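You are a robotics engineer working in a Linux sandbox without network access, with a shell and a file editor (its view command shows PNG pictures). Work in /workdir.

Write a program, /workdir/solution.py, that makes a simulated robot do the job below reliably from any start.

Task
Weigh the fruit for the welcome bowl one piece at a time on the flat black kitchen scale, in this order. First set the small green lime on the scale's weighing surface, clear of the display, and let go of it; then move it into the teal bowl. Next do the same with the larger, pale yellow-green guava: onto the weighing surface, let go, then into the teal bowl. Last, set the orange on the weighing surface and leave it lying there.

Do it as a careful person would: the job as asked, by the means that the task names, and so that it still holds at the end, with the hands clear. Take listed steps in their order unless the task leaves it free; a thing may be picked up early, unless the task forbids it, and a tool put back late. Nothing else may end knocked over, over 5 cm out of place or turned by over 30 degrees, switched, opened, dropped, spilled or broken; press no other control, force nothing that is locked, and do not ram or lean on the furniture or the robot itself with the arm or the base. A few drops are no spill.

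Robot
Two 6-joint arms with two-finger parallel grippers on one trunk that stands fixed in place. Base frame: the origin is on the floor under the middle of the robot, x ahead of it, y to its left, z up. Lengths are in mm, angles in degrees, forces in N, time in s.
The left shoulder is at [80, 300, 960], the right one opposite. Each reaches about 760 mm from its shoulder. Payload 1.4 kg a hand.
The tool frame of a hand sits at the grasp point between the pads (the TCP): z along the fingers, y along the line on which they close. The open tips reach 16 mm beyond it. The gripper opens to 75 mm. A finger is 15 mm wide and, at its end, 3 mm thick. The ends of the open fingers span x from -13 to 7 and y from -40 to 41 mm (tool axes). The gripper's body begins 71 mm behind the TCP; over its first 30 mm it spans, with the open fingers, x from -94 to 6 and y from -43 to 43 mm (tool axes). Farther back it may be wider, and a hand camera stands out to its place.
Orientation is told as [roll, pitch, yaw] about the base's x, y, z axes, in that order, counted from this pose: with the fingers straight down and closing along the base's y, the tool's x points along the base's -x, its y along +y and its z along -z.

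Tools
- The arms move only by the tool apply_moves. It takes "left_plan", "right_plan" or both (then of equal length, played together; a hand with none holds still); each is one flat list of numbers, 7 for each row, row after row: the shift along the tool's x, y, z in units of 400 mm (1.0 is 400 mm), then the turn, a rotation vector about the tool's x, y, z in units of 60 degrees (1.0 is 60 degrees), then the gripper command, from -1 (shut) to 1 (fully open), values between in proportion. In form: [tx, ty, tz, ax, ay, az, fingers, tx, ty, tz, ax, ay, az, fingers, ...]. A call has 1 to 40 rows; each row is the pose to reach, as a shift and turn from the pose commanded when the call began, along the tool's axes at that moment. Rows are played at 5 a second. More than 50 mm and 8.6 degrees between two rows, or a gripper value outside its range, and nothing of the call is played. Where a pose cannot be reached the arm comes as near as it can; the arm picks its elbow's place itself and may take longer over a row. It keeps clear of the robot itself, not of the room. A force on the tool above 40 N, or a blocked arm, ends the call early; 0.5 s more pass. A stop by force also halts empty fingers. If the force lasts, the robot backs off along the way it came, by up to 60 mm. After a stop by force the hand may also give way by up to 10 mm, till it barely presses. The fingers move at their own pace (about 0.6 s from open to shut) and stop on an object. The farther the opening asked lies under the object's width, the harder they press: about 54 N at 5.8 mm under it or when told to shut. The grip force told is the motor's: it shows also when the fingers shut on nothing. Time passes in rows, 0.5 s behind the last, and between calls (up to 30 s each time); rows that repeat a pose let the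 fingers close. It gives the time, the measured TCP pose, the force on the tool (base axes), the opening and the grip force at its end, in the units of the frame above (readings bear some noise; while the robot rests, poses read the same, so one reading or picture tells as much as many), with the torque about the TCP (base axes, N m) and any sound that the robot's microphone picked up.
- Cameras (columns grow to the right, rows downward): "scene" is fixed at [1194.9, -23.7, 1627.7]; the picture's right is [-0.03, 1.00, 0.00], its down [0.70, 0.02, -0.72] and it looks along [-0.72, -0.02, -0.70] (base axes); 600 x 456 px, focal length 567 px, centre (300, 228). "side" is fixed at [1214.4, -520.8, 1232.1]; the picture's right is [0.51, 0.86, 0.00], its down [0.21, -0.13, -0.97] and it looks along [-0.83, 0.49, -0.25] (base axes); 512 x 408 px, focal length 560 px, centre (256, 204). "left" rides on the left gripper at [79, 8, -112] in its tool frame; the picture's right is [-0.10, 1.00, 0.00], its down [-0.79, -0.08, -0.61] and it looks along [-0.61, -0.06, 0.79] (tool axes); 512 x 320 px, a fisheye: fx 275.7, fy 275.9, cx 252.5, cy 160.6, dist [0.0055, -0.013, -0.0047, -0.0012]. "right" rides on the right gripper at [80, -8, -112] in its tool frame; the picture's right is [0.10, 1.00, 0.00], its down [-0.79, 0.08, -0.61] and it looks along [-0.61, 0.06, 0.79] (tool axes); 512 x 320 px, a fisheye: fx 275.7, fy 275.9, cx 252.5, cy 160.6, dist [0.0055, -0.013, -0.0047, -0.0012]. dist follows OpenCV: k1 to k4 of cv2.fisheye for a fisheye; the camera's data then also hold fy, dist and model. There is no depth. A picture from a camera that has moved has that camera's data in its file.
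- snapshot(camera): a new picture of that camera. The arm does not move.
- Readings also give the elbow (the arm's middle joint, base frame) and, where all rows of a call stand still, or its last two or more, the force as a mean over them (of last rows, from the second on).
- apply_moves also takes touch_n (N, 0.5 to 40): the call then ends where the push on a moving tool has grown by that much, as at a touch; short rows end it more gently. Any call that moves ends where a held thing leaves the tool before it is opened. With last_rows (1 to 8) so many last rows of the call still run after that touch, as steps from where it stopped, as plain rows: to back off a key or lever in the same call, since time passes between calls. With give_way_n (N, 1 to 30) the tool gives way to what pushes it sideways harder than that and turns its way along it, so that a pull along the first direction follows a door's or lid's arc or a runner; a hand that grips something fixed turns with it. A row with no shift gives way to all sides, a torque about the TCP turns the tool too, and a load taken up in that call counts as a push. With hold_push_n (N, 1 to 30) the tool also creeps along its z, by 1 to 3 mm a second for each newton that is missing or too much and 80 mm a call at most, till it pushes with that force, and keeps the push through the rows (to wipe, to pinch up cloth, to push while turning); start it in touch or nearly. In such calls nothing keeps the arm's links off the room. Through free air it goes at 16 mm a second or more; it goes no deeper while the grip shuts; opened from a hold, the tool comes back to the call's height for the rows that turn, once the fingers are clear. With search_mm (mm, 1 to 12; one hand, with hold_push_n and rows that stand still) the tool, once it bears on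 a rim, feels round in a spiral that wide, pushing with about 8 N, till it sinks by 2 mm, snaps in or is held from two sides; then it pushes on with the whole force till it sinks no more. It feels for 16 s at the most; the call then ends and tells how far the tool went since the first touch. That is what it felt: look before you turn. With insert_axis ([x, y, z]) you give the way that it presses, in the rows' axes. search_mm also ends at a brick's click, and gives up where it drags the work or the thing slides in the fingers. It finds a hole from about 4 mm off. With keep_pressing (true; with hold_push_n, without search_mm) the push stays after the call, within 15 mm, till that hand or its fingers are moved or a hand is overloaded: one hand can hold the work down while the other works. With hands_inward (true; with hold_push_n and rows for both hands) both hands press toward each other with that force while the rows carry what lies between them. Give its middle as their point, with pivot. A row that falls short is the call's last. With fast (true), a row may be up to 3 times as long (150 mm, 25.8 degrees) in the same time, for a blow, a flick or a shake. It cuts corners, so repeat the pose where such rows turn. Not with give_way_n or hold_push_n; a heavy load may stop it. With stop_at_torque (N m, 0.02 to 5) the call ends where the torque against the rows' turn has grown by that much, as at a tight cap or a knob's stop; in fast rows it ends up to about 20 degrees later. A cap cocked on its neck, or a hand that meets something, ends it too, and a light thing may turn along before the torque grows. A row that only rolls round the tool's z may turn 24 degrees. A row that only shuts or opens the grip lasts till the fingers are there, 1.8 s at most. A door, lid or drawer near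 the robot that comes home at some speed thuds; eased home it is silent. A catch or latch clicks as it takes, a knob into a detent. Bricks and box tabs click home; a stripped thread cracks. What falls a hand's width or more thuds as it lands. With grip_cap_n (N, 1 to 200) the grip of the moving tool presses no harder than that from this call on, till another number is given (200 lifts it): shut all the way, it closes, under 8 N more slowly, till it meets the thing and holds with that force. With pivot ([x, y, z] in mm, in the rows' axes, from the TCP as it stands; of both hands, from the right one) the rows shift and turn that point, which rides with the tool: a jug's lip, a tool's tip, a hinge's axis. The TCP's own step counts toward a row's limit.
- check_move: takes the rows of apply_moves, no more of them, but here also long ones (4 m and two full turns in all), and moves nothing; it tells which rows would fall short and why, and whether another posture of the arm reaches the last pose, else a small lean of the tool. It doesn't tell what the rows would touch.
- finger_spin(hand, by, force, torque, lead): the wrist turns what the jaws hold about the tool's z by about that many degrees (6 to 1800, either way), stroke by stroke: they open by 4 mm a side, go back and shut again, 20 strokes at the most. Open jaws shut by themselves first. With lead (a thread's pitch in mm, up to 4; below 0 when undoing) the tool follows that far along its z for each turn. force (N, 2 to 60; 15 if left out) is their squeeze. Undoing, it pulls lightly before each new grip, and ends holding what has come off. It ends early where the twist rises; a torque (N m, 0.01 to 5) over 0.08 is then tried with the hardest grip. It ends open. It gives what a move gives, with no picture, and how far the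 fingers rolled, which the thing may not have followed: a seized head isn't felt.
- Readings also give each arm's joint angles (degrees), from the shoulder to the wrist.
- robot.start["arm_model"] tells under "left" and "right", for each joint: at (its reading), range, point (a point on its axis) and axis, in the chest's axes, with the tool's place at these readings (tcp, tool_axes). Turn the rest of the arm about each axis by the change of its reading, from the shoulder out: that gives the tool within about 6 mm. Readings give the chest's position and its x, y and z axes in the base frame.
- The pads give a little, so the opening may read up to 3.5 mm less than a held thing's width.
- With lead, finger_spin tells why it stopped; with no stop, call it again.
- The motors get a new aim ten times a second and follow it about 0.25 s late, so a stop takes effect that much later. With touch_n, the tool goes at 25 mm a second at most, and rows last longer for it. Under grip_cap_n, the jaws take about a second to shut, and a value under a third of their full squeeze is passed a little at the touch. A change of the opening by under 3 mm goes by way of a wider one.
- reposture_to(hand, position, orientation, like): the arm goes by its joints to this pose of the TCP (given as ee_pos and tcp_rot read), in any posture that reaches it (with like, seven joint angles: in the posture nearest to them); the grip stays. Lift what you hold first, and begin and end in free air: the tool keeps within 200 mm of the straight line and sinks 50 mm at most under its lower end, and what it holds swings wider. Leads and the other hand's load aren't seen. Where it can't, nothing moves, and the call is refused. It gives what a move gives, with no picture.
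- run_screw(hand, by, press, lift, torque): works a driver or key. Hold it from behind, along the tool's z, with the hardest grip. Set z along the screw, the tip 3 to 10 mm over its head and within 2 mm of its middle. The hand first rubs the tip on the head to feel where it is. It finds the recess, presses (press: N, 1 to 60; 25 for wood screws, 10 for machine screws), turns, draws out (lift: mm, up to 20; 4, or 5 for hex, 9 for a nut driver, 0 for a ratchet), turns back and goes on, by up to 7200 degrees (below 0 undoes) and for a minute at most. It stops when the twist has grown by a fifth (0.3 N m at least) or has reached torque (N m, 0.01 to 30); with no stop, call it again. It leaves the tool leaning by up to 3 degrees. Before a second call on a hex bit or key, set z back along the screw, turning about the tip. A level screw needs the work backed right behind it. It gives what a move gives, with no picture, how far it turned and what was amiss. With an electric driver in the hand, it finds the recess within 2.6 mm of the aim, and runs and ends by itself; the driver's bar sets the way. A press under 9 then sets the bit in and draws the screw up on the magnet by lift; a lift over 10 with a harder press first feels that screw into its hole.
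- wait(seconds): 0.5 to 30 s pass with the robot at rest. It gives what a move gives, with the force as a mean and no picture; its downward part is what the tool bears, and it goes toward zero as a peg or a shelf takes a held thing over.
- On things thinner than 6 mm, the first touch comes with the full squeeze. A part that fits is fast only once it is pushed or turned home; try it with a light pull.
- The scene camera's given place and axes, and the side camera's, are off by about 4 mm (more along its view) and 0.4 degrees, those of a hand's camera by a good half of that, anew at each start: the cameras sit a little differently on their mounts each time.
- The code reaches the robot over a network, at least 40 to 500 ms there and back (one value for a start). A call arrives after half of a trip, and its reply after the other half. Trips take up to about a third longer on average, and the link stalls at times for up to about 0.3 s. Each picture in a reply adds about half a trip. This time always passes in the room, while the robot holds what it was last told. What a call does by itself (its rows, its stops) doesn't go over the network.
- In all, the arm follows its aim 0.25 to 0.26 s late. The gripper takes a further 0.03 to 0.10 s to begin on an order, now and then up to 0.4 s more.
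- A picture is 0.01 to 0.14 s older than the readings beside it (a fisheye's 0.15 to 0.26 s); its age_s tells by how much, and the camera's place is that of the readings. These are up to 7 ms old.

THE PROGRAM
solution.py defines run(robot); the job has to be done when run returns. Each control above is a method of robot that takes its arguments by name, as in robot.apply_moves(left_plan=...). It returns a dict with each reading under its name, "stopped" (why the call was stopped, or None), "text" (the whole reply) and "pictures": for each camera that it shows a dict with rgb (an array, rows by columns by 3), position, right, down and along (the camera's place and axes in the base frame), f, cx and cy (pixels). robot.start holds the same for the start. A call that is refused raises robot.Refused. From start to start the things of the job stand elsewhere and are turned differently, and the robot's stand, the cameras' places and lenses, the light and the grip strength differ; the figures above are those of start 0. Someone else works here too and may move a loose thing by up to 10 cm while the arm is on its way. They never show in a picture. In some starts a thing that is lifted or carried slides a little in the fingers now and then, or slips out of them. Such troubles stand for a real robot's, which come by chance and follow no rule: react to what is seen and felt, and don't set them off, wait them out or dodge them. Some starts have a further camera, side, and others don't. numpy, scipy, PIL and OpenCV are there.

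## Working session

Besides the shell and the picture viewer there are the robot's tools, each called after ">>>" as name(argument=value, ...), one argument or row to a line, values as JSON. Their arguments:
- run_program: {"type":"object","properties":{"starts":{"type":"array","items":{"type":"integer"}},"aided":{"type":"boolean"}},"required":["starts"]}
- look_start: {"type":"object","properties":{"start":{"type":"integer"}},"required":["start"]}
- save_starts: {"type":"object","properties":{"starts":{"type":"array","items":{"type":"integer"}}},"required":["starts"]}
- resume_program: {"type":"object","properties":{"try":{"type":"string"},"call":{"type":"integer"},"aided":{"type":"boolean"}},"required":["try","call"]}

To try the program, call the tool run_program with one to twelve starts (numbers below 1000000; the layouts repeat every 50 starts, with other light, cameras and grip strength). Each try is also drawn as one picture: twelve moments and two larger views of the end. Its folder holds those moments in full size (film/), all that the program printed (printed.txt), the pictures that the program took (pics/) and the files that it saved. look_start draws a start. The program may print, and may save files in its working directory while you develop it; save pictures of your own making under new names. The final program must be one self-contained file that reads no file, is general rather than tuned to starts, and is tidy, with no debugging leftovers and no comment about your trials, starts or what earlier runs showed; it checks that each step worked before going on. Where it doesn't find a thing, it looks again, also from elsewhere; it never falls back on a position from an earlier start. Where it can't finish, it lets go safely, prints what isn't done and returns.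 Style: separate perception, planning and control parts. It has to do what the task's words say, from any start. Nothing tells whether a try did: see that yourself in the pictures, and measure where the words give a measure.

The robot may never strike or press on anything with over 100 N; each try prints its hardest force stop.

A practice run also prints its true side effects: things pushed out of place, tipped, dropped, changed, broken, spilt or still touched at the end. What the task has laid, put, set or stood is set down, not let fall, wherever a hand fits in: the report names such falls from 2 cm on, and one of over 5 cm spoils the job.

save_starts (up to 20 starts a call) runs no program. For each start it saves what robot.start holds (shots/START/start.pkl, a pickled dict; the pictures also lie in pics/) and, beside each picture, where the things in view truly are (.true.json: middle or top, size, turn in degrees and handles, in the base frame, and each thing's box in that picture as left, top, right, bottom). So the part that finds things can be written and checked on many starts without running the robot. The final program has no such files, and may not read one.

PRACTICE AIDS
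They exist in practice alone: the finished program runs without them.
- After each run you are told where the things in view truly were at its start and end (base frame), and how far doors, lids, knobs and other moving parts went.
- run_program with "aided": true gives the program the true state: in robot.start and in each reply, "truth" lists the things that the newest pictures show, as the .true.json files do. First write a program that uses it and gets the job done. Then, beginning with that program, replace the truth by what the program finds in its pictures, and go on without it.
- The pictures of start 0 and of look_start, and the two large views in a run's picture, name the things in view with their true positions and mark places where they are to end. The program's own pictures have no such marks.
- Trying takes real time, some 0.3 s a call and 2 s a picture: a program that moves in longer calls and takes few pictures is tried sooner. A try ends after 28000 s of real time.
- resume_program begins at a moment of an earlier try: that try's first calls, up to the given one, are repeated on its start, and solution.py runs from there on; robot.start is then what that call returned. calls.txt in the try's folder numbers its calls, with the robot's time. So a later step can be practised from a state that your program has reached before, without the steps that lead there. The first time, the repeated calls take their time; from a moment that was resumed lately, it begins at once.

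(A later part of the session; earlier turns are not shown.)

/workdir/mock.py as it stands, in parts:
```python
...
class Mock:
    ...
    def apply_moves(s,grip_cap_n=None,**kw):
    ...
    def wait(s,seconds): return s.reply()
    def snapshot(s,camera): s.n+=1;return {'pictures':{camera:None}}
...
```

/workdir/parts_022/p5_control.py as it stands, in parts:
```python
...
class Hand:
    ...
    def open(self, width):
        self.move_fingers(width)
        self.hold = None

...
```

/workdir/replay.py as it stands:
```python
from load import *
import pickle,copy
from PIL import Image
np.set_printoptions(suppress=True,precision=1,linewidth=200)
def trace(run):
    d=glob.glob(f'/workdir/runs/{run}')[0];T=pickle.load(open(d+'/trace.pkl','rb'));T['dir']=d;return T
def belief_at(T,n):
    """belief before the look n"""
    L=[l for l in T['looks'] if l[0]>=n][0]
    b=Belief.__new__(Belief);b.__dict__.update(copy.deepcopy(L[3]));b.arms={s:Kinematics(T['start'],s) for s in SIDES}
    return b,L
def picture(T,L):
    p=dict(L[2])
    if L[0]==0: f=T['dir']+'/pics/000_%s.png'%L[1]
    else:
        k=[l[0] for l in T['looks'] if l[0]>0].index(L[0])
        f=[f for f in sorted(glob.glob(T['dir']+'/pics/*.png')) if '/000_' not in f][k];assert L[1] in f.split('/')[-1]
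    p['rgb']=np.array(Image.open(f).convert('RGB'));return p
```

```bash
cd /workdir; cat > t.py <<'E'
import pickle,numpy as np
R=pickle.load(open('bot.pkl','rb'))
R=[r for r in R if r[0]!='035_start44038']+[r[:3]+(np.hypot(r[12]-620,r[13]-180),)+r[4:] for r in R if r[0]=='035_start44038']
np.set_printoptions(suppress=True,precision=2,linewidth=200)
for cam in (('scene',),('side',),('left','right')):
    for nm,f in (('true',lambda d:d<40),('false',lambda d:d>=40)):
        A=np.array([r[4:12] for r in R if r[2] in cam and f(r[3])])
        if not len(A): continue
        print(cam,nm,len(A),'sup agr hue sat val elev conv dz')
        print(np.percentile(A,[0,2,10,50,90,98,100],axis=0))
for r in R:
    if r[3]>=40 and r[4]*r[5]>.5: print(r[:3],np.array(r[3:]))
E
python3 t.py
```

```text
('scene',) true 236 sup agr hue sat val elev conv dz
[[  0.42   0.42 -14.34   0.05   0.4   28.9    0.    -0.21]
 [  0.58   0.74 -13.1    0.08   0.48  28.94   0.    -0.09]
 [  0.96   0.98  -7.62   0.13   0.79  31.9    0.26   0.03]
 [  1.     1.    25.17   0.27   0.86  45.75   1.     0.31]
 [  1.     1.    28.2    0.38   0.96  61.57   1.     0.41]
 [  1.     1.    33.85   0.46   0.99  67.27   1.     0.49]
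 [  1.     1.    40.43   0.51   1.02  67.53   1.     0.56]]
('scene',) false 312 sup agr hue sat val elev conv dz
[[  0.33   0.33 -11.32   0.21   0.34  26.03   0.    -0.5 ]
 [  0.33   0.33   4.81   0.35   0.4   27.25   0.    -0.43]
 [  0.38   0.38  16.81   0.43   0.48  28.41   0.    -0.34]
 [  0.62   0.62  26.41   0.46   0.57  39.83   0.    -0.02]
 [  0.96   0.96  28.52   0.65   0.62  59.6    0.     0.17]
 [  1.     1.    29.23   0.69   0.64  68.29   0.24   0.35]
 [  1.     1.    30.74   0.75   0.67  72.94   0.63   0.53]]
('side',) true 65 sup agr hue sat val elev conv dz
[[  0.79   0.79 -20.98   0.02   0.76  14.09   0.63  -1.24]
 [  0.81   0.84 -16.25   0.02   0.79  14.43   0.7   -1.11]
 [  0.98   1.     0.13   0.03   0.83  16.57   0.95  -0.49]
 [  1.     1.    27.19   0.18   0.91  22.92   1.    -0.18]
 [  1.     1.    37.63   0.31   1.    29.86   1.     0.15]
 [  1.     1.   176.11   0.32   1.03  32.37   1.     0.36]
 [  1.     1.   210.21   0.32   1.24  32.94   1.     0.4 ]]
('side',) false 68 sup agr hue sat val elev conv dz
[[ 0.33  0.33  5.44  0.15  0.36 13.88  0.   -0.55]
 [ 0.33  0.33  9.06  0.27  0.37 14.1   0.   -0.42]
 [ 0.38  0.38 16.93  0.34  0.43 17.44  0.   -0.29]
 [ 0.5   0.5  24.22  0.5   0.52 27.71  0.    0.06]
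 [ 0.68  0.72 27.92  0.67  0.66 36.66  0.    0.24]
 [ 0.79  0.82 32.36  0.68  0.77 38.88  0.39  0.46]
 [ 0.83  0.91 34.05  0.69  0.79 39.42  0.5   0.56]]
('left', 'right') true 364 sup agr hue sat val elev conv dz
[[  0.33   0.64  14.93   0.17   0.68  -9.12   0.   -16.54]
 [  0.38   0.8   24.     0.35   0.71   0.52   0.    -8.28]
 [  0.46   0.88  25.39   0.4    0.75   8.34   0.    -4.74]
 [  0.96   1.    26.61   0.44   0.78  16.47   0.    -0.05]
 [  1.     1.    28.11   0.48   0.83  25.77   0.     3.55]
 [  1.     1.    29.64   0.51   0.87  27.07   0.95   8.48]
 [  1.     1.    38.89   0.53   0.97  27.4    1.    10.23]]
('left', 'right') false 369 sup agr hue sat val elev conv dz
[[  0.33   0.33  -5.12   0.09   0.27  -7.96   0.   -27.77]
 [  0.33   0.33  -1.29   0.13   0.35  -4.15   0.   -21.37]
 [  0.42   0.5    4.82   0.24   0.43   1.61   0.   -11.71]
 [  0.58   0.67  23.16   0.41   0.69  13.39   0.     0.41]
 [  0.79   0.97  28.14   0.51   0.82  34.63   0.5   14.63]
 [  1.     1.    52.22   0.61   0.91  36.9    0.85  25.8 ]
 [  1.     1.    66.34   0.78   0.98  37.63   1.    28.43]]
('022_start1111', 8, 'right') [283.58   0.54   0.93   1.7    0.44   0.39  13.8    0.   -18.45 579.53 410.68]
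('022_start1111', 32, 'right') [165.57   0.75   0.75  -1.2    0.38   0.4   11.14   0.     8.87 548.14 279.16]
('022_start1111', 35, 'right') [150.2    0.79   0.79   9.02   0.31   0.54   7.54   0.    -7.12 550.94 263.39]
('022_start203', 16, 'left') [ 42.88   1.     1.    26.2    0.44   0.76   1.27   0.     3.14 662.88 230.  ]
('022_start203', 16, 'left') [ 50.38   1.     1.    26.19   0.44   0.77   1.25   0.     3.1  670.38 229.3 ]
('022_start203', 18, 'left') [ 52.21   0.96   0.96  26.45   0.44   0.86  -5.63   0.     7.43 672.12 227.07]
('022_start203', 18, 'left') [ 65.85   0.92   0.92  26.51   0.43   0.87  -5.62   0.     8.69 685.71 225.71]
('022_start203', 30, 'left') [102.98   0.67   0.94  24.68   0.43   0.75   1.57   0.    -3.06 722.72 222.69]
('022_start203', 30, 'left') [215.4    0.67   0.84  23.51   0.37   0.74   1.64   0.56  -6.96 834.87 214.81]
('022_start203', 34, 'left') [ 98.63   0.92   0.92  26.11   0.44   0.74  -4.12   0.     8.62 717.85 217.66]
('022_start203', 34, 'left') [118.76   0.96   0.96  26.23   0.45   0.75  -4.17   0.    10.52 737.86 215.45]
('022_start2214', 0, 'scene') [ 586.01    1.      1.     26.82    0.47    0.59   39.72    0.     -0.35  835.31 -315.02]
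('022_start2214', 8, 'right') [159.43   0.71   0.71  15.84   0.22   0.78  13.16   0.5    2.23 525.49 358.39]
('022_start2214', 8, 'right') [101.97   0.54   1.    27.01   0.39   0.82  14.84   0.   -22.42 686.82 307.02]
('022_start2214', 14, 'scene') [ 590.1     1.      1.     26.71    0.47    0.6    39.64    0.     -0.35  832.63 -320.46]
('022_start2214', 26, 'scene') [ 591.32    1.      1.     26.88    0.47    0.59   39.58    0.     -0.36  833.05 -321.61]
('022_start3317', 6, 'right') [145.23   0.75   0.75   1.86   0.37   0.46  13.05   0.    25.82 498.39 309.38]
('022_start4420', 8, 'right') [194.9    0.71   0.71   9.64   0.17   0.79  13.27   0.5    1.5  532.54 354.18]
('022_start4420', 8, 'right') [171.42   0.71   0.71   8.81   0.15   0.82  13.11   0.5   11.94 518.48 318.12]
('022_start4420', 16, 'left') [ 78.92   0.92   0.92  26.39   0.4    0.85   6.04   0.    -5.29 696.07 158.99]
('022_start4420', 18, 'left') [ 78.33   1.     1.    25.96   0.42   0.84  -1.09   0.     2.33 694.94 157.2 ]
('022_start5524', 8, 'right') [154.91   0.71   0.71  18.66   0.26   0.71  13.03   0.5    2.39 524.74 352.16]
('022_start5524', 8, 'right') [144.46   0.71   0.71  18.46   0.24   0.73  12.94   0.5    8.45 516.52 330.8 ]
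('022_start5524', 22, 'left') [ 41.77   1.     1.    25.85   0.42   0.72   1.27   0.     5.65 661.58 225.99]
('022_start5524', 22, 'left') [ 83.22   1.     1.    26.55   0.42   0.74   1.16   0.     5.5  702.49 218.98]
('022_start5524', 28, 'left') [ 97.4    1.     1.    26.26   0.43   0.7   -3.3    0.     7.16 716.62 217.71]
('022_start5524', 28, 'left') [124.4    1.     1.    25.97   0.43   0.7   -3.39   0.     9.45 743.33 213.76]
('022_start608', 8, 'right') [148.61   0.71   0.71  12.07   0.35   0.64  12.38   0.5   12.53 517.09 337.21]
('022_start608', 19, 'left') [ 73.47   1.     1.    26.35   0.49   0.85  -6.09   0.    12.71 692.22 216.49]
('022_start6626', 8, 'right') [181.69   0.75   0.75  -2.05   0.36   0.41  12.2    0.    23.28 491.52 308.48]
('022_start900034', 0, 'scene') [ 50.49   0.71   0.71  24.95   0.49   0.46  63.2    0.    -0.1  655.44 265.95]
('022_start900034', 8, 'right') [117.33   0.58   1.    26.41   0.37   0.81  14.45   0.58 -25.18 690.19 324.02]
('022_start900034', 20, 'left') [203.3    0.75   0.75   6.19   0.66   0.49   4.12   0.     6.35 519.93 406.96]
('022_start900034', 36, 'scene') [ 51.09   0.71   0.71  25.06   0.49   0.47  63.11   0.    -0.04 654.55 267.63]
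('025_start128802', 8, 'right') [223.47   0.79   0.79  14.16   0.12   0.73  12.9    0.63   0.41 529.22 384.2 ]
('025_start128802', 8, 'right') [226.64   0.79   0.79  14.58   0.12   0.73  12.89   0.63  -0.5  530.72 388.32]
('025_start240116', 0, 'scene') [ 586.04    0.96    0.96   28.      0.46    0.62   40.06    0.     -0.36  839.58 -313.35]
('025_start240116', 8, 'right') [194.44   0.79   0.79  27.89   0.09   0.84  13.05   0.63  -2.21 513.14 392.44]
('025_start240116', 8, 'right') [230.35   0.75   0.75  26.94   0.1    0.83  13.17   0.56 -15.47 529.14 441.67]
('025_start240116', 8, 'right') [ 76.36   0.67   1.    28.35   0.37   0.74  15.17   0.   -17.61 669.06 288.51]
('025_start240116', 14, 'scene') [ 593.99    0.96    0.96   27.93    0.46    0.63   39.88    0.     -0.33  837.37 -322.79]
('025_start240116', 16, 'left') [ 77.25   1.     1.    24.25   0.23   0.88   1.84   1.     1.51 678.58 179.65]
('025_start240116', 16, 'left') [ 566.81    0.71    0.71   11.6     0.52    0.48   -1.12    0.     28.43  639.32 -336.48]
('025_start240116', 20, 'left') [ 78.93   0.67   0.94  25.28   0.22   0.96  -7.96   0.63  15.64 674.35 172.76]
('025_start240116', 26, 'scene') [ 41.31   0.75   0.75  15.23   0.39   0.52  67.45   0.56  -0.07 593.5  261.69]
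('025_start240116', 26, 'scene') [ 591.31    1.      1.     28.2     0.46    0.61   39.96    0.     -0.33  834.85 -320.89]
('025_start240116', 34, 'left') [ 44.91   0.92   0.92  26.01   0.44   0.77   8.14   0.    -6.63 661.31 247.61]
('025_start240116', 37, 'scene') [ 40.29   0.71   0.71  14.74   0.38   0.51  67.37   0.5    0.   594.96 261.57]
('025_start240116', 37, 'scene') [ 594.62    1.      1.     27.81    0.46    0.62   39.87    0.     -0.36  837.82 -323.29]
('025_start417738', 0, 'scene') [ 62.16   0.75   0.75  25.15   0.46   0.56  59.94   0.    -0.14 573.91 221.7 ]
('025_start417738', 0, 'scene') [ 60.72   0.88   0.88  24.49   0.45   0.55  59.88   0.    -0.33 574.33 220.01]
('025_start417738', 0, 'scene') [ 573.99    0.96    0.96   28.06    0.46    0.6    36.62    0.     -0.36  816.64 -359.26]
('025_start417738', 8, 'right') [210.19   0.71   0.71  10.06   0.14   0.79  12.86   0.5    0.83 516.53 362.96]
('025_start417738', 8, 'right') [227.53   0.71   0.71  10.47   0.15   0.78  13.     0.5   -6.19 524.7  386.61]
('025_start417738', 14, 'scene') [ 54.8    0.83   0.83  25.     0.46   0.57  59.6    0.    -0.29 579.46 216.87]
('025_start417738', 14, 'scene') [ 56.16   0.83   0.83  25.02   0.47   0.59  59.69   0.    -0.33 576.86 215.96]
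('025_start417738', 14, 'scene') [ 587.28    0.96    0.96   28.01    0.46    0.6    36.32    0.     -0.32  824.49 -370.53]
('025_start417738', 24, 'scene') [ 55.07   0.79   0.79  24.83   0.46   0.56  59.6    0.    -0.24 580.32 218.19]
('025_start417738', 24, 'scene') [ 587.48    0.96    0.96   27.93    0.46    0.6    36.36    0.     -0.31  824.56 -370.72]
('025_start417738', 34, 'scene') [ 55.29   0.79   0.79  25.25   0.46   0.57  59.58   0.    -0.12 581.54 219.73]
('025_start417738', 34, 'scene') [ 56.14   0.75   0.75  25.17   0.47   0.58  59.64   0.    -0.21 580.29 219.68]
('025_start417738', 34, 'scene') [ 588.41    0.96    0.96   28.13    0.46    0.6    36.33    0.     -0.31  826.55 -370.97]
('025_start505510', 16, 'left') [ 40.63   1.     1.    25.46   0.42   0.85  11.95   0.    -8.72 659.68 221.24]
('025_start612231', 6, 'right') [206.44   0.75   0.75   4.52   0.43   0.59  12.2    0.    13.68 524.55 413.05]
('025_start71339', 16, 'left') [ 49.4    1.     1.    24.03   0.35   0.88  12.28   1.    -5.37 667.15 165.27]
('025_start71339', 16, 'left') [ 48.23   1.     1.    24.     0.35   0.88  12.25   1.    -4.92 666.08 165.74]
('025_start71339', 16, 'left') [ 48.07   1.     1.    23.97   0.35   0.88  12.23   1.    -4.77 665.92 165.79]
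('025_start71339', 16, 'left') [ 81.65   0.96   0.96  24.02   0.36   0.87  12.36   0.92 -12.94 696.82 152.33]
('025_start777704', 8, 'right') [187.67   0.71   0.71   4.11   0.15   0.73  12.18   0.5   -4.37 551.86 404.86]
('025_start950021', 8, 'right') [230.63   0.75   0.75  16.36   0.32   0.67  13.52   0.56   3.21 528.53 341.71]
('025_start950021', 8, 'right') [217.6    0.71   0.71  15.65   0.31   0.68  13.4    0.5    8.82 521.44 323.99]
('025_start950021', 11, 'left') [ 46.18   0.54   1.    26.2    0.41   0.7   23.35   0.    -3.69 660.   106.91]
('025_start950021', 11, 'left') [ 46.9    0.54   1.    26.19   0.41   0.7   23.36   0.    -4.05 660.71 106.73]
('025_start950021', 16, 'left') [ 64.33   0.83   0.87  21.29   0.25   0.86  10.42   0.72 -11.7  672.19  92.38]
('025_start99', 8, 'right') [186.36   0.71   0.71   4.72   0.41   0.44  10.78   0.    26.09 507.98 328.94]
('028_start154244', 27, 'right') [147.4    0.71   0.71   4.79   0.64   0.47   5.13   0.    14.21 527.6  244.84]
('028_start154244', 33, 'right') [135.65   0.71   0.71   4.82   0.49   0.38   8.56   0.     4.06 514.61 215.42]
('028_start20402', 0, 'side') [ 98.84   0.75   0.75  24.48   0.53   0.46  36.69   0.    -0.02 601.53 277.1 ]
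('028_start20402', 0, 'side') [ 97.93   0.75   0.75  24.34   0.53   0.46  36.65   0.    -0.17 601.16 276.1 ]
('028_start20402', 8, 'right') [ 42.88   0.96   0.96  29.15   0.44   0.77  15.34   0.    -1.35 643.91 215.6 ]
('028_start268807', 19, 'left') [ 73.76   0.67   0.94  26.32   0.4    0.83   1.94   0.    -2.49 691.44 211.64]
('028_start31653', 0, 'side') [171.32   0.71   0.71  25.5    0.51   0.57  26.49   0.     0.16 662.34 396.  ]
('028_start390027', 18, 'left') [ 46.44   1.     1.    27.28   0.45   0.76   1.09   0.    -0.58 666.44 129.43]
('028_start444435', 6, 'right') [194.39   0.75   0.75  16.57   0.23   0.71  17.23   0.56  -1.05 452.9  279.31]
('028_start444435', 6, 'right') [195.8    0.75   0.75  16.6    0.23   0.7   17.26   0.56  -2.93 454.4  284.47]
('028_start444435', 8, 'right') [189.82   0.71   0.71  18.34   0.24   0.74  13.9    0.5    3.12 506.56 332.2 ]
('028_start572319', 0, 'side') [ 87.09   0.71   0.71  16.82   0.27   0.56  32.02   0.5   -0.02 611.9  266.71]
('028_start699933', 8, 'right') [200.33   0.71   0.71  21.57   0.2    0.78  13.88   0.5   -0.02 505.4  344.32]
('028_start699933', 8, 'right') [185.97   0.75   0.75  21.47   0.19   0.81  13.82   0.56   6.74 497.68 320.08]
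('028_start699933', 17, 'right') [ 92.22   0.71   0.94  27.19   0.47   0.79   6.81   0.    -7.84 692.48 237.02]
('028_start731114', 0, 'scene') [ 581.29    0.71    0.71   26.75    0.45    0.58   32.71    0.     -0.2   881.03 -289.38]
('028_start731114', 0, 'scene') [ 581.32    0.71    0.71   26.76    0.45    0.58   32.7     0.     -0.14  880.79 -289.54]
('028_start731114', 8, 'right') [166.49   0.71   0.71  -1.12   0.53   0.39  11.22   0.    15.61 526.5  367.75]
('028_start731114', 14, 'scene') [ 573.85    0.71    0.71   27.18    0.45    0.59   32.89    0.     -0.08  877.58 -282.79]
('028_start87743', 8, 'right') [199.98   0.58   0.88  21.24   0.38   0.69  12.91   0.51  -6.22 565.72 372.48]
('028_start999986', 8, 'right') [149.51   0.71   0.71  19.92   0.33   0.71  12.1    0.5   11.88 538.88 355.58]
('030_start268807', 6, 'right') [176.42   0.71   0.71  19.84   0.36   0.65  14.83   0.5    4.51 481.53 339.32]
('030_start268807', 6, 'right') [174.54   0.71   0.71  18.59   0.36   0.63  14.69   0.5    7.44 479.68 333.8 ]
('030_start268807', 11, 'left') [100.06   0.71   0.71  27.64   0.48   0.67  36.54   0.    -4.34 522.45 207.75]
('030_start46', 0, 'scene') [ 75.4    0.71   0.71  24.89   0.51   0.49  49.47   0.    -0.14 632.15 254.42]
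('030_start46', 0, 'scene') [ 75.37   0.71   0.71  24.89   0.51   0.49  49.47   0.    -0.15 632.2  254.37]
('030_start46', 14, 'scene') [ 71.02   0.79   0.79  24.98   0.5    0.48  49.22   0.    -0.18 634.96 249.43]
('030_start46', 14, 'scene') [ 70.85   0.79   0.79  25.06   0.5    0.49  49.2    0.    -0.09 633.86 249.48]
('030_start46', 18, 'right') [ 46.62   0.88   0.88  28.44   0.43   0.8    8.73   0.    -9.97 646.74 218.19]
('030_start46', 18, 'right') [112.14   1.     1.    27.95   0.43   0.81   8.79   0.   -20.86 679.01 275.36]
('030_start46', 26, 'scene') [ 70.84   0.79   0.79  24.89   0.51   0.49  49.18   0.    -0.1  634.29 249.38]
('031_start268807', 6, 'right') [173.88   0.71   0.71  20.81   0.3    0.69  15.18   0.5    2.8  479.25 332.09]
('031_start46', 0, 'scene') [ 75.4    0.71   0.71  24.89   0.51   0.49  49.47   0.    -0.14 632.15 254.42]
('031_start46', 0, 'scene') [ 75.37   0.71   0.71  24.89   0.51   0.49  49.47   0.    -0.15 632.2  254.37]
('031_start46', 14, 'scene') [ 71.2    0.79   0.79  25.     0.5    0.48  49.22   0.    -0.18 635.06 249.59]
< truncated lines 159-161 >
...0.     -0.3   808.62 -464.3 ]
('032_start1046', 14, 'scene') [ 675.7     0.92    0.92   26.98    0.44    0.56   47.53    0.     -0.24  811.96 -467.86]
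('032_start1046', 14, 'scene') [ 675.68    0.92    0.92   26.97    0.44    0.56   47.53    0.     -0.23  812.01 -467.82]
('032_start1046', 19, 'left') [ 45.4    0.62   1.    28.67   0.43   0.76   1.11   0.     0.68 665.2  175.77]
('032_start1046', 25, 'scene') [ 676.39    0.92    0.92   27.63    0.44    0.56   47.51    0.     -0.23  813.5  -468.12]
('032_start1046', 25, 'scene') [ 676.6     1.      1.     27.72    0.45    0.57   47.53    0.     -0.25  813.09 -468.47]
('032_start11031', 0, 'scene') [ 66.76   0.79   0.79  24.65   0.51   0.43  50.06   0.    -0.39 630.26 295.97]
('032_start11031', 6, 'right') [154.06   0.71   0.71  18.61   0.3    0.64  14.94   0.5   10.63 486.97 307.7 ]
('032_start11031', 14, 'scene') [ 71.5    0.75   0.75  24.6    0.51   0.43  49.92   0.    -0.3  630.51 300.72]
('032_start11031', 25, 'scene') [ 67.67   0.83   0.83  24.4    0.51   0.46  49.65   0.    -0.45 628.29 297.16]
('032_start11031', 36, 'scene') [ 68.57   0.88   0.88  24.02   0.51   0.45  49.79   0.    -0.44 631.84 297.54]
('032_start12098', 0, 'scene') [ 586.65    0.96    0.96   26.71    0.46    0.58   36.57    0.     -0.39  843.11 -362.57]
('032_start12098', 6, 'right') [177.82   0.71   0.71   2.38   0.57   0.51  13.89   0.    28.12 473.08 280.18]
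('032_start12098', 14, 'scene') [ 49.81   0.79   0.79  25.98   0.47   0.44  63.14   0.    -0.09 596.46 223.9 ]
('032_start12098', 14, 'scene') [ 583.78    1.      1.     26.69    0.47    0.58   36.58    0.     -0.38  843.33 -359.37]
('032_start12098', 16, 'left') [ 44.02   1.     1.    25.05   0.39   0.83  10.32   1.    -6.89 663.19 171.51]
('032_start12098', 18, 'left') [ 45.03   1.     1.    25.84   0.41   0.86   0.88   0.     0.88 662.12 164.07]
('032_start12098', 24, 'scene') [ 48.7    0.88   0.88  21.53   0.48   0.45  63.05   0.    -0.16 596.96 222.91]
('032_start12098', 24, 'scene') [ 582.32    0.96    0.96   26.62    0.46    0.59   36.6     0.     -0.36  841.96 -358.36]
('032_start12098', 35, 'scene') [ 580.56    0.96    0.96   26.82    0.46    0.59   36.63    0.     -0.39  840.01 -357.26]
('032_start4057', 0, 'scene') [ 669.9     1.      1.     26.4     0.45    0.53   50.91    0.     -0.14  815.42 -410.77]
('032_start4057', 0, 'scene') [ 669.62    1.      1.     26.45    0.45    0.53   50.9     0.     -0.08  815.63 -410.41]
('032_start4057', 6, 'right') [175.91   0.71   0.71   5.91   0.34   0.51  14.74   0.     5.65 481.64 338.64]
('032_start4057', 6, 'right') [183.57   0.71   0.71   4.8    0.36   0.47  14.78   0.     0.03 487.8  357.37]
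('032_start4057', 14, 'scene') [ 672.7     1.      1.     26.45    0.45    0.53   50.87    0.     -0.12  818.77 -412.67]
('032_start4057', 14, 'scene') [ 672.53    1.      1.     26.45    0.45    0.53   50.86    0.     -0.08  819.07 -412.39]
('032_start4057', 20, 'left') [ 41.6    0.62   0.94  25.3    0.41   0.8    0.9    0.    -0.33 660.37 219.98]
('032_start4057', 26, 'scene') [ 673.74    1.      1.     26.42    0.45    0.54   50.83    0.     -0.11  819.96 -413.38]
('032_start4057', 26, 'scene') [ 673.72    1.      1.     26.42    0.45    0.54   50.83    0.     -0.12  820.06 -413.33]
('032_start46', 0, 'scene') [ 75.4    0.71   0.71  24.89   0.51   0.49  49.47   0.    -0.14 632.15 254.42]
('032_start46', 0, 'scene') [ 75.37   0.71   0.71  24.89   0.51   0.49  49.47   0.    -0.15 632.2  254.37]
('032_start46', 8, 'right') [141.21   0.54   0.93  21.63   0.31   0.74  12.85   0.5   25.88 506.56 264.09]
('032_start46', 14, 'scene') [ 70.87   0.79   0.79  25.04   0.5    0.49  49.18   0.    -0.12 634.11 249.45]
('032_start46', 14, 'scene') [ 71.08   0.75   0.75  25.02   0.5    0.49  49.19   0.    -0.07 634.12 249.66]
('032_start46', 24, 'scene') [ 70.19   0.75   0.75  24.79   0.5    0.49  49.14   0.    -0.18 634.36 248.71]
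('032_start46', 24, 'scene') [ 70.23   0.71   0.71  24.63   0.5    0.49  49.14   0.    -0.14 633.89 248.84]
('032_start46', 34, 'scene') [ 70.35   0.88   0.88  24.55   0.5    0.48  49.14   0.    -0.18 637.49 248.15]
('032_start48', 6, 'right') [173.76   0.79   0.79   5.74   0.42   0.41  16.81   0.     4.19 472.29 271.51]
('032_start48', 6, 'right') [170.97   0.75   0.75   6.36   0.42   0.51  16.79   0.     9.19 466.98 256.27]
('032_start48', 16, 'left') [ 57.88   0.96   0.96  25.6    0.37   0.85  11.4    0.92 -11.72 676.68 168.3 ]
('032_start48', 18, 'left') [ 42.64   0.67   1.    26.2    0.4    0.85   1.84   0.67  -0.65 660.69 167.26]
('032_start5009', 0, 'scene') [ 622.03    0.79    0.79   27.33    0.43    0.58   36.89    0.63   -0.13  917.88 -316.07]
('032_start5009', 0, 'scene') [ 622.25    0.79    0.79   27.42    0.42    0.58   36.88    0.63   -0.12  917.84 -316.35]
('032_start5009', 8, 'right') [ 66.01   0.54   1.    27.88   0.41   0.8   14.25   0.   -11.4  665.02 278.28]
('032_start5009', 14, 'scene') [ 607.71    0.75    0.75   27.37    0.42    0.58   37.14    0.     -0.1   912.77 -302.54]
('032_start5009', 14, 'scene') [ 607.67    0.75    0.75   27.28    0.42    0.59   37.13    0.     -0.08  912.57 -302.6 ]
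('032_start5009', 25, 'scene') [ 606.11    0.75    0.75   27.69    0.42    0.59   37.16    0.     -0.1   911.99 -301.15]
('032_start5009', 25, 'scene') [ 606.29    0.75    0.75   27.53    0.42    0.59   37.15    0.     -0.09  911.99 -301.35]
('032_start5009', 35, 'scene') [ 606.58    0.75    0.75   27.58    0.42    0.59   37.13    0.     -0.1   912.13 -301.6 ]
('032_start5009', 35, 'scene') [ 606.66    0.75    0.75   27.42    0.42    0.59   37.12    0.     -0.09  911.95 -301.79]
('032_start6010', 0, 'side') [ 570.37    0.79    0.79   17.36    0.67    0.4    16.47    0.     -0.55  708.28 -333.49]
('032_start6010', 6, 'right') [184.67   0.71   0.71  -1.97   0.34   0.41  12.32   0.5   22.1  504.39 374.  ]
('032_start6010', 16, 'left') [ 48.17   1.     1.    24.2    0.37   0.84  11.68   1.   -11.35 666.08 215.95]
('032_start6010', 18, 'left') [ 56.98   0.62   1.    25.66   0.4    0.91   1.51   0.62  -1.22 670.47 203.54]
('032_start6010', 18, 'left') [ 75.54   0.62   1.    25.87   0.4    0.91   1.67   0.    -2.58 687.43 195.95]
('032_start6010', 20, 'left') [ 45.02   0.62   0.88  26.7    0.41   0.9    1.44   0.     0.23 660.2  209.74]
('032_start70096', 18, 'left') [ 41.85   0.75   1.    27.38   0.43   0.84   0.43   0.     0.61 661.36 173.63]
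('032_start7072', 24, 'scene') [ 75.52   0.71   0.71  25.39   0.47   0.51  46.57   0.    -0.22 659.5  194.37]
('032_start8024', 8, 'right') [162.68   0.71   0.71  24.36   0.25   0.75  12.9    0.5    2.62 521.89 359.77]
('032_start8024', 8, 'right') [151.52   0.71   0.71  23.88   0.28   0.72  12.45   0.5   11.63 514.19 338.45]
('032_start9027', 0, 'scene') [ 550.47    0.83    0.83   27.83    0.46    0.64   29.47    0.     -0.5   805.31 -388.34]
('032_start9027', 14, 'scene') [ 548.84    0.83    0.83   28.53    0.46    0.65   29.45    0.     -0.5   809.24 -385.18]
('032_start9027', 18, 'left') [ 45.4    0.71   0.94  28.15   0.45   0.79   0.28   0.     1.81 665.39 131.22]
('032_start9027', 24, 'scene') [ 53.08   0.71   0.71   5.14   0.35   0.39  48.78   0.     0.15 584.22 169.21]
('032_start9027', 24, 'scene') [ 548.37    0.83    0.83   28.55    0.46    0.64   29.48    0.     -0.5   809.6  -384.56]
('032_start9027', 35, 'scene') [ 51.09   0.71   0.71   4.72   0.38   0.41  48.72   0.     0.13 586.26 168.37]
('032_start9027', 35, 'scene') [ 551.22    0.88    0.88   28.4     0.46    0.63   29.43    0.     -0.48  811.74 -386.8 ]
('035_start23048', 8, 'right') [176.91   0.71   0.71   0.12   0.47   0.38  12.78   0.    10.7  526.7  330.31]
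('035_start23048', 8, 'right') [174.83   0.71   0.71   0.14   0.47   0.38  12.71   0.    12.08 525.47 327.07]
('035_start23048', 16, 'left') [ 61.79   0.88   0.88  25.77   0.47   0.84  11.05   0.   -10.44 679.99 165.21]
('035_start23048', 18, 'left') [ 80.22   0.83   0.83  22.46   0.36   0.83   0.93   0.69   0.66 697.13 157.97]
('035_start40014', 0, 'side') [118.25   0.83   0.83  24.86   0.55   0.47  30.56   0.     0.07 642.95 346.  ]
('035_start40014', 6, 'right') [162.83   0.71   0.71   0.02   0.33   0.54  12.79   0.    24.6  494.27 333.46]
('035_start40014', 8, 'right') [123.25   0.54   0.93  28.05   0.41   0.79  14.72   0.   -27.77 699.35 324.32]
('035_start40014', 15, 'side') [119.8    0.79   0.79  25.31   0.53   0.48  30.52   0.     0.08 640.48 348.03]
('035_start41015', 0, 'scene') [ 602.9     0.83    0.83   26.28    0.45    0.6    39.67    0.     -0.25  881.6  -413.19]
('035_start41015', 0, 'scene') [ 603.22    0.88    0.88   26.24    0.45    0.6    39.67    0.     -0.34  881.82 -413.44]
('035_start41015', 8, 'right') [211.98   0.71   0.71  18.54   0.24   0.73  13.69   0.5    5.03 515.5  314.43]
('035_start41015', 14, 'scene') [ 600.25    0.83    0.83   26.7     0.45    0.6    39.74    0.     -0.32  880.14 -410.95]
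('035_start41015', 14, 'scene') [ 600.19    0.88    0.88   26.7     0.45    0.6    39.75    0.     -0.35  880.34 -410.79]
('035_start41015', 25, 'scene') [ 599.3     0.83    0.83   26.52    0.45    0.61   39.77    0.     -0.33  878.93 -410.48]
('035_start41015', 25, 'scene') [ 599.29    0.88    0.88   26.52    0.45    0.61   39.77    0.     -0.35  879.08 -410.39]
('035_start41015', 35, 'scene') [ 599.82    0.92    0.92   27.11    0.45    0.61   39.79    0.     -0.35  879.47 -410.79]
('035_start41015', 35, 'scene') [ 599.79    0.92    0.92   27.11    0.45    0.61   39.79    0.     -0.35  879.46 -410.77]
('035_start42005', 0, 'scene') [ 659.08    1.      1.     26.79    0.47    0.54   48.85    0.     -0.18  806.49 -502.14]
('035_start42005', 0, 'scene') [ 659.07    1.      1.     26.79    0.47    0.54   48.85    0.     -0.17  806.45 -502.15]
('035_start42005', 14, 'scene') [ 660.8     1.      1.     26.62    0.47    0.55   48.76    0.     -0.17  813.48 -501.84]
('035_start42005', 14, 'scene') [ 660.81    1.      1.     26.62    0.47    0.55   48.76    0.     -0.15  813.48 -501.85]
('035_start42005', 16, 'left') [ 44.07   1.     1.    24.94   0.48   0.75   7.06   0.    -0.61 663.61 123.66]
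('035_start42005', 24, 'scene') [ 659.21    1.      1.     26.86    0.47    0.56   48.85    0.     -0.17  811.75 -500.71]
('035_start42005', 24, 'scene') [ 659.31    1.      1.     26.86    0.47    0.56   48.85    0.     -0.16  811.73 -500.81]
('035_start42005', 35, 'scene') [ 658.44    1.      1.     26.11    0.47    0.56   48.88    0.     -0.17  810.95 -500.14]
('035_start42005', 35, 'scene') [ 658.5     1.      1.     26.11    0.47    0.56   48.88    0.     -0.16  810.93 -500.21]
('035_start43028', 8, 'right') [117.14   0.67   0.84  27.06   0.42   0.77  14.36   0.   -21.53 695.04 319.94]
('035_start45045', 0, 'scene') [ 52.69   0.83   0.83  23.37   0.49   0.5   60.7    0.    -0.07 617.42 282.63]
('035_start45045', 0, 'scene') [ 589.74    0.96    0.96   27.      0.45    0.6    36.98    0.     -0.34  870.08 -304.09]
('035_start45045', 0, 'scene') [ 590.      0.96    0.96   26.94    0.45    0.6    36.97    0.     -0.34  870.14 -304.36]
('035_start45045', 14, 'scene') [ 51.36   0.88   0.88  23.11   0.48   0.52  60.85   0.     0.   608.64 280.09]
('035_start45045', 14, 'scene') [ 582.22    1.      1.     26.77    0.46    0.61   37.2     0.     -0.34  857.19 -301.72]
('035_start45045', 14, 'scene') [ 582.36    0.96    0.96   26.75    0.46    0.61   37.2     0.     -0.34  857.21 -301.86]
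('035_start45045', 24, 'scene') [ 51.79   0.96   0.96  22.8    0.47   0.53  60.96   0.     0.02 606.22 279.92]
('035_start45045', 24, 'scene') [ 579.4     1.      1.     27.17    0.46    0.62   37.35    0.     -0.34  855.06 -299.58]
('035_start45045', 35, 'scene') [ 52.45   1.     1.    23.03   0.48   0.53  60.92   0.     0.03 606.4  280.66]
('035_start45045', 35, 'scene') [ 580.5     1.      1.     27.01    0.46    0.61   37.3     0.     -0.35  855.32 -300.67]
('035_start45045', 35, 'scene') [ 580.58    0.96    0.96   27.01    0.46    0.61   37.3     0.     -0.33  855.33 -300.75]
('035_start46', 0, 'scene') [ 75.4    0.71   0.71  24.89   0.51   0.49  49.47   0.    -0.14 632.15 254.42]
('035_start46', 0, 'scene') [ 75.37   0.71   0.71  24.89   0.51   0.49  49.47   0.    -0.15 632.2  254.37]
('035_start46', 14, 'scene') [ 71.26   0.79   0.79  24.99   0.5    0.48  49.23   0.    -0.18 635.06 249.65]
('035_start46', 14, 'scene') [ 71.09   0.79   0.79  25.08   0.5    0.49  49.21   0.    -0.09 633.97 249.7 ]
('035_start46', 24, 'scene') [ 70.1    0.71   0.71  24.7    0.5    0.49  49.16   0.    -0.11 633.72 248.75]
('035_start46', 24, 'scene') [ 70.07   0.71   0.71  24.71   0.5    0.49  49.16   0.    -0.14 633.76 248.71]
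('035_start46', 34, 'scene') [ 69.52   0.88   0.88  24.61   0.5    0.48  49.18   0.    -0.17 637.49 247.28]
('035_start46027', 0, 'scene') [ 560.13    0.83    0.83   26.81    0.45    0.57   32.98    0.     -0.39  855.87 -378.04]
('035_start46027', 0, 'scene') [ 559.13    0.79    0.79   26.53    0.45    0.58   33.      0.     -0.36  855.01 -377.34]
('035_start46027', 14, 'scene') [ 568.72    0.88    0.88   26.98    0.45    0.59   32.71    0.     -0.32  859.39 -385.88]
('035_start46027', 14, 'scene') [ 570.99    0.83    0.83   26.91    0.45    0.58   32.66    0.     -0.37  859.96 -388.12]
('035_start46027', 24, 'scene') [ 570.51    0.79    0.79   26.63    0.45    0.59   32.64    0.     -0.45  859.75 -387.68]
('035_start46027', 24, 'scene') [ 571.09    0.83    0.83   26.64    0.45    0.58   32.63    0.     -0.39  860.09 -388.17]
('035_start46027', 35, 'scene') [ 572.41    0.83    0.83   26.76    0.45    0.6    32.64    0.     -0.37  860.81 -389.29]
('035_start46027', 35, 'scene') [ 572.44    0.83    0.83   26.76    0.45    0.6    32.64    0.     -0.38  860.82 -389.32]
('035_start47057', 0, 'scene') [ 694.57    0.92    0.92   30.74    0.4     0.58   57.06    0.     -0.02  829.08 -432.36]
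('035_start47057', 8, 'right') [125.63   0.71   0.71  22.06   0.22   0.75  12.31   0.5   14.89 530.48 318.14]
('035_start47057', 14, 'scene') [ 693.48    0.88    0.88   30.66    0.39    0.59   57.02    0.     -0.01  832.28 -430.19]
('035_start47057', 25, 'scene') [ 692.84    1.      1.     29.58    0.4     0.64   56.98    0.     -0.08  832.05 -429.6 ]
('035_start48', 6, 'right') [171.05   0.75   0.75  18.51   0.3    0.73  17.9    0.56   0.17 465.31 252.99]
('035_start48', 6, 'right') [174.98   0.75   0.75  18.92   0.32   0.72  18.01   0.56  -8.51 473.22 275.25]
('035_start48', 8, 'right') [175.67   0.71   0.71  18.1    0.29   0.74  14.03   0.5    4.54 521.26 325.3 ]
('035_start48', 8, 'right') [169.74   0.71   0.71  17.76   0.29   0.74  13.91   0.5    8.18 517.48 315.28]
('035_start48', 16, 'left') [ 776.42    0.83    0.83   13.44    0.56    0.35    2.34    0.     14.19  717.79 -590.23]
('035_start44038', 8, 'right') [196.5    0.75   0.75  10.5    0.1    0.92  13.51   0.56   0.22 514.59 345.83]
('035_start44038', 8, 'right') [207.37   0.71   0.71  10.7    0.1    0.91  13.69   0.5   -5.34 519.88 361.6 ]
```

```bash
cd /workdir; cat > t.py <<'E'
import pickle,numpy as np
R=pickle.load(open('bot.pkl','rb'))
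R=[r for r in R if r[0]!='035_start44038']+[r[:3]+(np.hypot(r[12]-620,r[13]-180),)+r[4:] for r in R if r[0]=='035_start44038']
ramp=lambda x,a,b:np.clip((x-a)/(b-a),0,1)
for cam in (('scene',),('side',),('left','right')):
    for nm,f in (('true',lambda d:d<25),('25-130',lambda d:25<=d<130),('false',lambda d:d>=130)):
        c=np.array([r[4]*r[5]*ramp(r[8],.62,.74) for r in R if r[2] in cam and f(r[3])])
        print(cam,nm,len(c),np.percentile(c,[0,2,5,50,95,98,100]).round(2))
first={}
for r in R:
    if r[1]==0 and r[2]=='scene':
        c=r[4]*r[5]*ramp(r[8],.62,.74)
        if c>first.get(r[0],(0,0))[0]: first[r[0]]=(c,r[3])
print(len(first),len({r[0] for r in R}),[(k,np.round(v,2)) for k,v in first.items() if v[0]<.85 or v[1]>25])
E
python3 t.py; for d in runs/035*; do echo $d; grep -hE "release|fall" $d/printed.txt; done; cat rel.py
```

```text
('scene',) true 227 [0.   0.58 0.92 1.   1.   1.   1.  ]
('scene',) 25-130 117 [0.   0.   0.   0.   0.   0.03 1.  ]
('scene',) false 204 [0.   0.   0.   0.   0.03 0.09 0.18]
('side',) true 64 [0.63 0.69 0.92 1.   1.   1.   1.  ]
('side',) 25-130 32 [0.   0.   0.   0.   0.14 0.47 1.  ]
('side',) false 37 [0.   0.   0.   0.   0.1  0.22 0.39]
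('left', 'right') true 301 [0.21 0.27 0.38 0.96 1.   1.   1.  ]
('left', 'right') 25-130 213 [0.  0.  0.  0.5 1.  1.  1. ]
('left', 'right') false 219 [0.   0.   0.   0.2  0.5  0.56 0.63]
62 62 [('022_start1111', array([ 1.  , 25.78]))]
runs/035_start23048
release lime R71 z935 bowl tilt 0
release guava R65 z938 bowl tilt 0
runs/035_start31096
release lime R71 z935 bowl tilt 0
release guava R62 z929 bowl tilt 0
runs/035_start40014
release lime R71 z931 bowl tilt 0
release guava R66 z937 bowl tilt 0
runs/035_start41015
release lime R71 z938 bowl tilt 0
release guava R64 z933 bowl tilt 0
runs/035_start42005
release lime R68 z934 bowl tilt 0
release guava R66 z938 bowl tilt 0
runs/035_start43028
release lime R74 z934 bowl tilt 0
release guava R63 z931 bowl tilt 0
runs/035_start44038
runs/035_start45045
release lime R70 z932 bowl tilt 0
release guava R64 z932 bowl tilt 0
runs/035_start46
release lime R69 z930 bowl tilt 0
release guava R64 z932 bowl tilt 0
runs/035_start46027
release lime R25 z903 bowl tilt 0
release guava R51 z917 bowl tilt 0
runs/035_start47057
release lime R70 z928 bowl tilt 0
release guava R61 z930 bowl tilt 0
runs/035_start48
release lime R73 z933 bowl tilt 0
release guava R63 z932 bowl tilt 0
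from replay import *
import sys
for d in sorted(glob.glob('runs/'+sys.argv[1]+'*')):
    T=trace(d[5:]);M=T['moves'];out=[]
    for i,m in enumerate(M[:-1]):
        if m[4] and M[i+1][6]>m[6]+4:
            L=[l for l in T['looks'] if l[0]<m[0]][-1];b,_=belief_at(T,L[0]);b.joints[m[1]]=m[3];h=L[4][m[1]]
            if not h: continue
            tcp,ax=b.tool_pose(m[1]);p=tcp+ax@h['offset']
            if b.carrier(p)=='bowl' and p[2]<975:
                R=np.linalg.norm((p-b.place('bowl'))[:2]);c,r,f=b.arms[m[1]].balls(b.true_joints(m[1]),m[6]);g=distance_to('bowl',c-b.place('bowl'))-r
                out.append('%s R%.0f z%.0f gap%.1f armgap %.1f/%.1f tilt%.0f off%s'%(m[4][0],R,p[2],distance_to('bowl',p-b.place('bowl'))-FRUITS[m[4]].radius,g[f].min(),g[~f].min(),np.arccos(-ax[2,2])/DEG,h['offset'].round()[[0,2]]))
    print(d[5:].ljust(16),' | '.join(out))
```

```bash
cd /workdir; python3 rel.py 035; grep -n "TRANSFER\|== put\|open\|PRESS" runs/035_start46/log.txt | head -24 | cut -c1-190; head -3 runs/035_start46/calls.txt | cut -c1-200; cat runs/035_start46/printed.txt
```

```text
035_start23048   l R66 z937 gap9.4 armgap 4.6/18.2 tilt60 off[-1.  3.] | g R59 z940 gap9.5 armgap 8.3/22.1 tilt62 off[-1.  1.]
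035_start31096   l R68 z934 gap6.6 armgap 6.0/28.4 tilt51 off[-3.  4.] | g R62 z929 gap1.7 armgap 1.8/17.2 tilt54 off[-1.  1.]
035_start40014   l R68 z931 gap5.2 armgap 2.5/19.0 tilt54 off[1. 2.] | g R64 z936 gap3.5 armgap 3.2/17.6 tilt55 off[-3. -5.]
035_start41015   l R67 z938 gap9.3 armgap 10.2/31.5 tilt53 off[-1.  5.] | g R60 z936 gap7.1 armgap 6.7/18.7 tilt56 off[-1. -3.]
035_start42005   l R69 z935 gap5.6 armgap 4.0/25.4 tilt57 off[-1.  3.] | g R62 z944 gap8.2 armgap 9.3/22.1 tilt61 off[-2. -3.]
035_start43028   l R73 z933 gap1.5 armgap 1.0/27.9 tilt54 off[-3.  3.] | g R65 z930 gap-0.3 armgap 3.4/20.4 tilt59 off[4. 2.]
035_start44038   
035_start45045   l R69 z933 gap5.2 armgap 5.0/27.1 tilt50 off[-3.  3.] | g R64 z934 gap2.2 armgap 3.2/19.0 tilt54 off[-2. -2.]
035_start46      l R68 z930 gap4.8 armgap 3.9/19.0 tilt52 off[1. 4.] | g R64 z931 gap1.1 armgap 2.6/19.4 tilt54 off[ 0. -1.]
035_start46027   l R19 z906 gap3.4 armgap 8.0/13.2 tilt49 off[-3.  3.] | g R50 z918 gap3.1 armgap 1.8/10.0 tilt43 off[-5.  2.]
035_start47057   l R68 z929 gap4.2 armgap 2.5/18.2 tilt56 off[2. 4.] | g R62 z931 gap2.8 armgap 2.6/19.5 tilt58 off[1. 2.]
035_start48      l R66 z939 gap10.6 armgap 10.6/24.3 tilt60 off[2. 5.] | g R65 z932 gap0.3 armgap 1.2/17.0 tilt62 off[ 3. -1.]
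14:  30.2 ==== TRANSFER lime scale
29:  53.8 == put scale [ 2.8 -0.   6.7]
37:  65.2    #27 moved 25 miss [-5.   4.2 -7.8] lag [ 0.  -0.7 -0.8 -0.3  0.1 -0.2] w39.9 PRESS
38:  67.0   #28 open 59.2
43:  75.3 ==== TRANSFER lime bowl
59: 106.4 == put bowl [0.8 0.  4.3]
67: 119.1    #48 moved 33 miss [ -5.   -3.2 -12.2] lag [ 0.4 -1.4 -0.3 -1.5 -0.4  0.3] w42.0 PRESS
68: 120.8    #49 moved 14 miss [ -6.5  -3.1 -11. ] lag [ 0.3 -1.4  0.  -2.4 -0.7  0.2] w42.1 PRESS
69: 123.4   #51 open 51.1
74: 127.9 ==== TRANSFER guava scale
78: 127.9 ==== TRANSFER orange counter
94: 152.9 == put counter [-4.8 -0.  -1. ]
102: 163.2    #70 moved 21 miss [-1.4  0.1 -6.2] lag [ 0.1 -0.3 -1.   2.1  0.2 -0. ] w67.3 PRESS
103: 165.2   #71 open 75.0
120: 196.0    #84 moved 12 miss [-0.1  1.3 -1.3] lag [ 0.1 -1.   0.   0.2  0.1  0.1] w0.0 PRESS
121: 200.8    #86 moved 28 miss [-0.4  3.4  1.1] lag [ 0.2 -0.  -1.2 -2.8  0.4 -0.6] w0.0 PRESS
137: 224.1    #99 moved 11 miss [  0.    0.4 -10.4] lag [-0.  -1.6  0.6  0.  -0.3 -0.2] w0.0 PRESS
138: 229.3    #101 moved 38 miss [0.2 0.5 0.5] lag [ 0.1  0.2 -0.9 -1.7  0.3 -0.4] w0.0 PRESS
152: 249.0    #112 moved 16 miss [-0.6 -1.2 -5.2] lag [-0.3 -1.1 -0.7  1.  -0.7 -0.1] w0.0 PRESS
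153: 254.9    #114 moved 47 miss [-0.3 -0.6 -2.9] lag [-0.   0.2 -1.1 -1.8  0.2 -0.5] w0.0 PRESS
168: 276.6    #126 moved 13 miss [ 0.   0.4 -3.4] lag [ 0.  -0.9 -0.7  0.6 -0.1  0.3] w0.0 PRESS
169: 282.3    #128 moved 45 miss [-0.4 -0.8 -3.1] lag [-0.1 -0.  -1.4 -2.5  0.1 -0.5] w0.0 PRESS
186: 314.7 == put scale [-0.4 -0.   7.1]
194: 327.3    #148 moved 19 miss [-4.6 -1.7 -6.8] lag [ 0.3 -0.6 -0.4  0.6 -0.2  0. ] w53.6 PRESS
1 2.7 s reposture_to
2 5.1 s apply_moves
3 6.3 s reposture_to
release lime R69 z930 bowl tilt 0
aside at 128 s
roll at 173 s [ 834.4 -219.   904.2] 0.0
roll at 210 s [ 824.3 -221.2  903.7] 0.0
roll at 239 s [ 802.5 -227.8  903.7] 0.0
roll at 264 s [ 783.8 -230.1  903.7] 0.0
release guava R64 z932 bowl tilt 0
Done: the lime and the guava are weighed and in the bowl, and the orange lies on the scale.
robot time 439 s, real 1145 s, cpu 71 s, calls 200
```

```bash
cd /workdir; sed -n 59,72p runs/035_start46/log.txt | cut -c1-170; sed -n 44,53p runs/035_start46/calls.txt; cat > exp_head.py <<'E'
import numpy as np
from scipy.spatial.transform import Rotation
np.set_printoptions(suppress=True,precision=1)
def axes(r,s): return Rotation.from_euler('xyz',r[s+'_tcp_rot'],degrees=True).as_matrix()@np.diag([-1.,1,-1])
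def where(robot,name,cam='scene'):
    r=robot.snapshot(camera=cam);T={o['name']:o for o in r['truth']}
    if name in T and 'welcome fruit bowl' in T:
        c=np.array(T[name]['centre']);b=np.array(T['welcome fruit bowl']['centre']);print(name,c,'R%.1f'%np.linalg.norm((c-b)[:2]),'bowl',b,T[name].get('size'))
        return c,b
def move(robot,r,s,shift,f,n=4,turn=(0,0,0)):
    A=axes(r,s);rows=[np.r_[np.array(shift)@A*k/400,np.array(turn)*k/60,f] for k in list(np.linspace(1/n,1,n))+[1]]
    return robot.apply_moves(**{s+'_plan':np.ravel(rows).tolist()})
E
cat exp_head.py > solution.py; cat >> solution.py <<'E'
def run(robot):
    r=robot.wait(seconds=0.5);s='left' if r['left_grip_width']<60 else 'right'
    print(s,r[s+'_ee_pos'],r[s+'_tcp_rot'],r[s+'_wrist_force'])
    where(robot,'lime');where(robot,'lime',s);robot.snapshot(camera='side') if 'side' in robot.start.get('pictures',{}) else 0
    r=move(robot,r,s,[0,0,0],51/37.5-1,2)
    where(robot,'lime')
    r=move(robot,r,s,-60*axes(r,s)[:,2]+[0,0,30],51/37.5-1,6)
    robot.wait(seconds=3);where(robot,'lime')
E
```

```text
 106.4 == put bowl [0.8 0.  4.3]
 106.4  stance right at [667.5 -70.2 934.6] tilt50 yaw3 roll-7 bend28 off[0.8 0.  4.3] way[-0.4 -0.1  0.9] c42
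 111.4    #44 moved 136 miss [ 1.4 -0.7 -2.2] lag [ 0.1 -0.6  0.6  0.9 -0.5  0.1] w42.0 
 111.4   #45 look scene scale*[6,-4] bowl*[6,-4] bottle*[6,-5] guava*[7,-4,0] orange[6,-4,1]
 111.4   #46 look right scale*[6,-4] bowl*[6,-4] bottle[6,-4] guava*[6,-4,0] orange[6,-4,1]
 111.4  STANCE right at [667.3 -70.  934.6] tilt50 yaw3 roll-7 bend28 off[0.8 0.  4.3] way[-0.4 -0.1  0.9] c42
 116.9    #47 moved 41 miss [-1.3 -0.9 -0.6] lag [ 0.3 -0.7 -0.1  0.1 -0.4  0.1] w42.0 
 116.9   #47 reached, miss [ 1.4 -0.2 -0.7] F [-8.1, -2.2, -0.9] w 42.0
 119.1    #48 moved 33 miss [ -5.   -3.2 -12.2] lag [ 0.4 -1.4 -0.3 -1.5 -0.4  0.3] w42.0 PRESS
 120.8    #49 moved 14 miss [ -6.5  -3.1 -11. ] lag [ 0.3 -1.4  0.  -2.4 -0.7  0.2] w42.1 PRESS
 123.4   #51 open 51.1
 125.9    #52 moved 63 miss [-2.   2.4 -1. ] lag [-0.1  1.3 -0.1  0.1 -0.2 -0.2] w51.1 
 127.9  find lime
 127.9   #54 look scene scale*[6,-4] bowl*[5,-3] bottle*[5,-4] lime*[4,-10,-3] guava*[6,-4,0] orange[6,-4,1]
44 111.4 s apply_moves
45 112.0 s snapshot
46 113.0 s snapshot
47 116.9 s apply_moves
48 119.1 s apply_moves
49 120.8 s apply_moves
50 121.3 s snapshot
51 123.4 s apply_moves
52 125.9 s apply_moves
53 127.9 s wait
```

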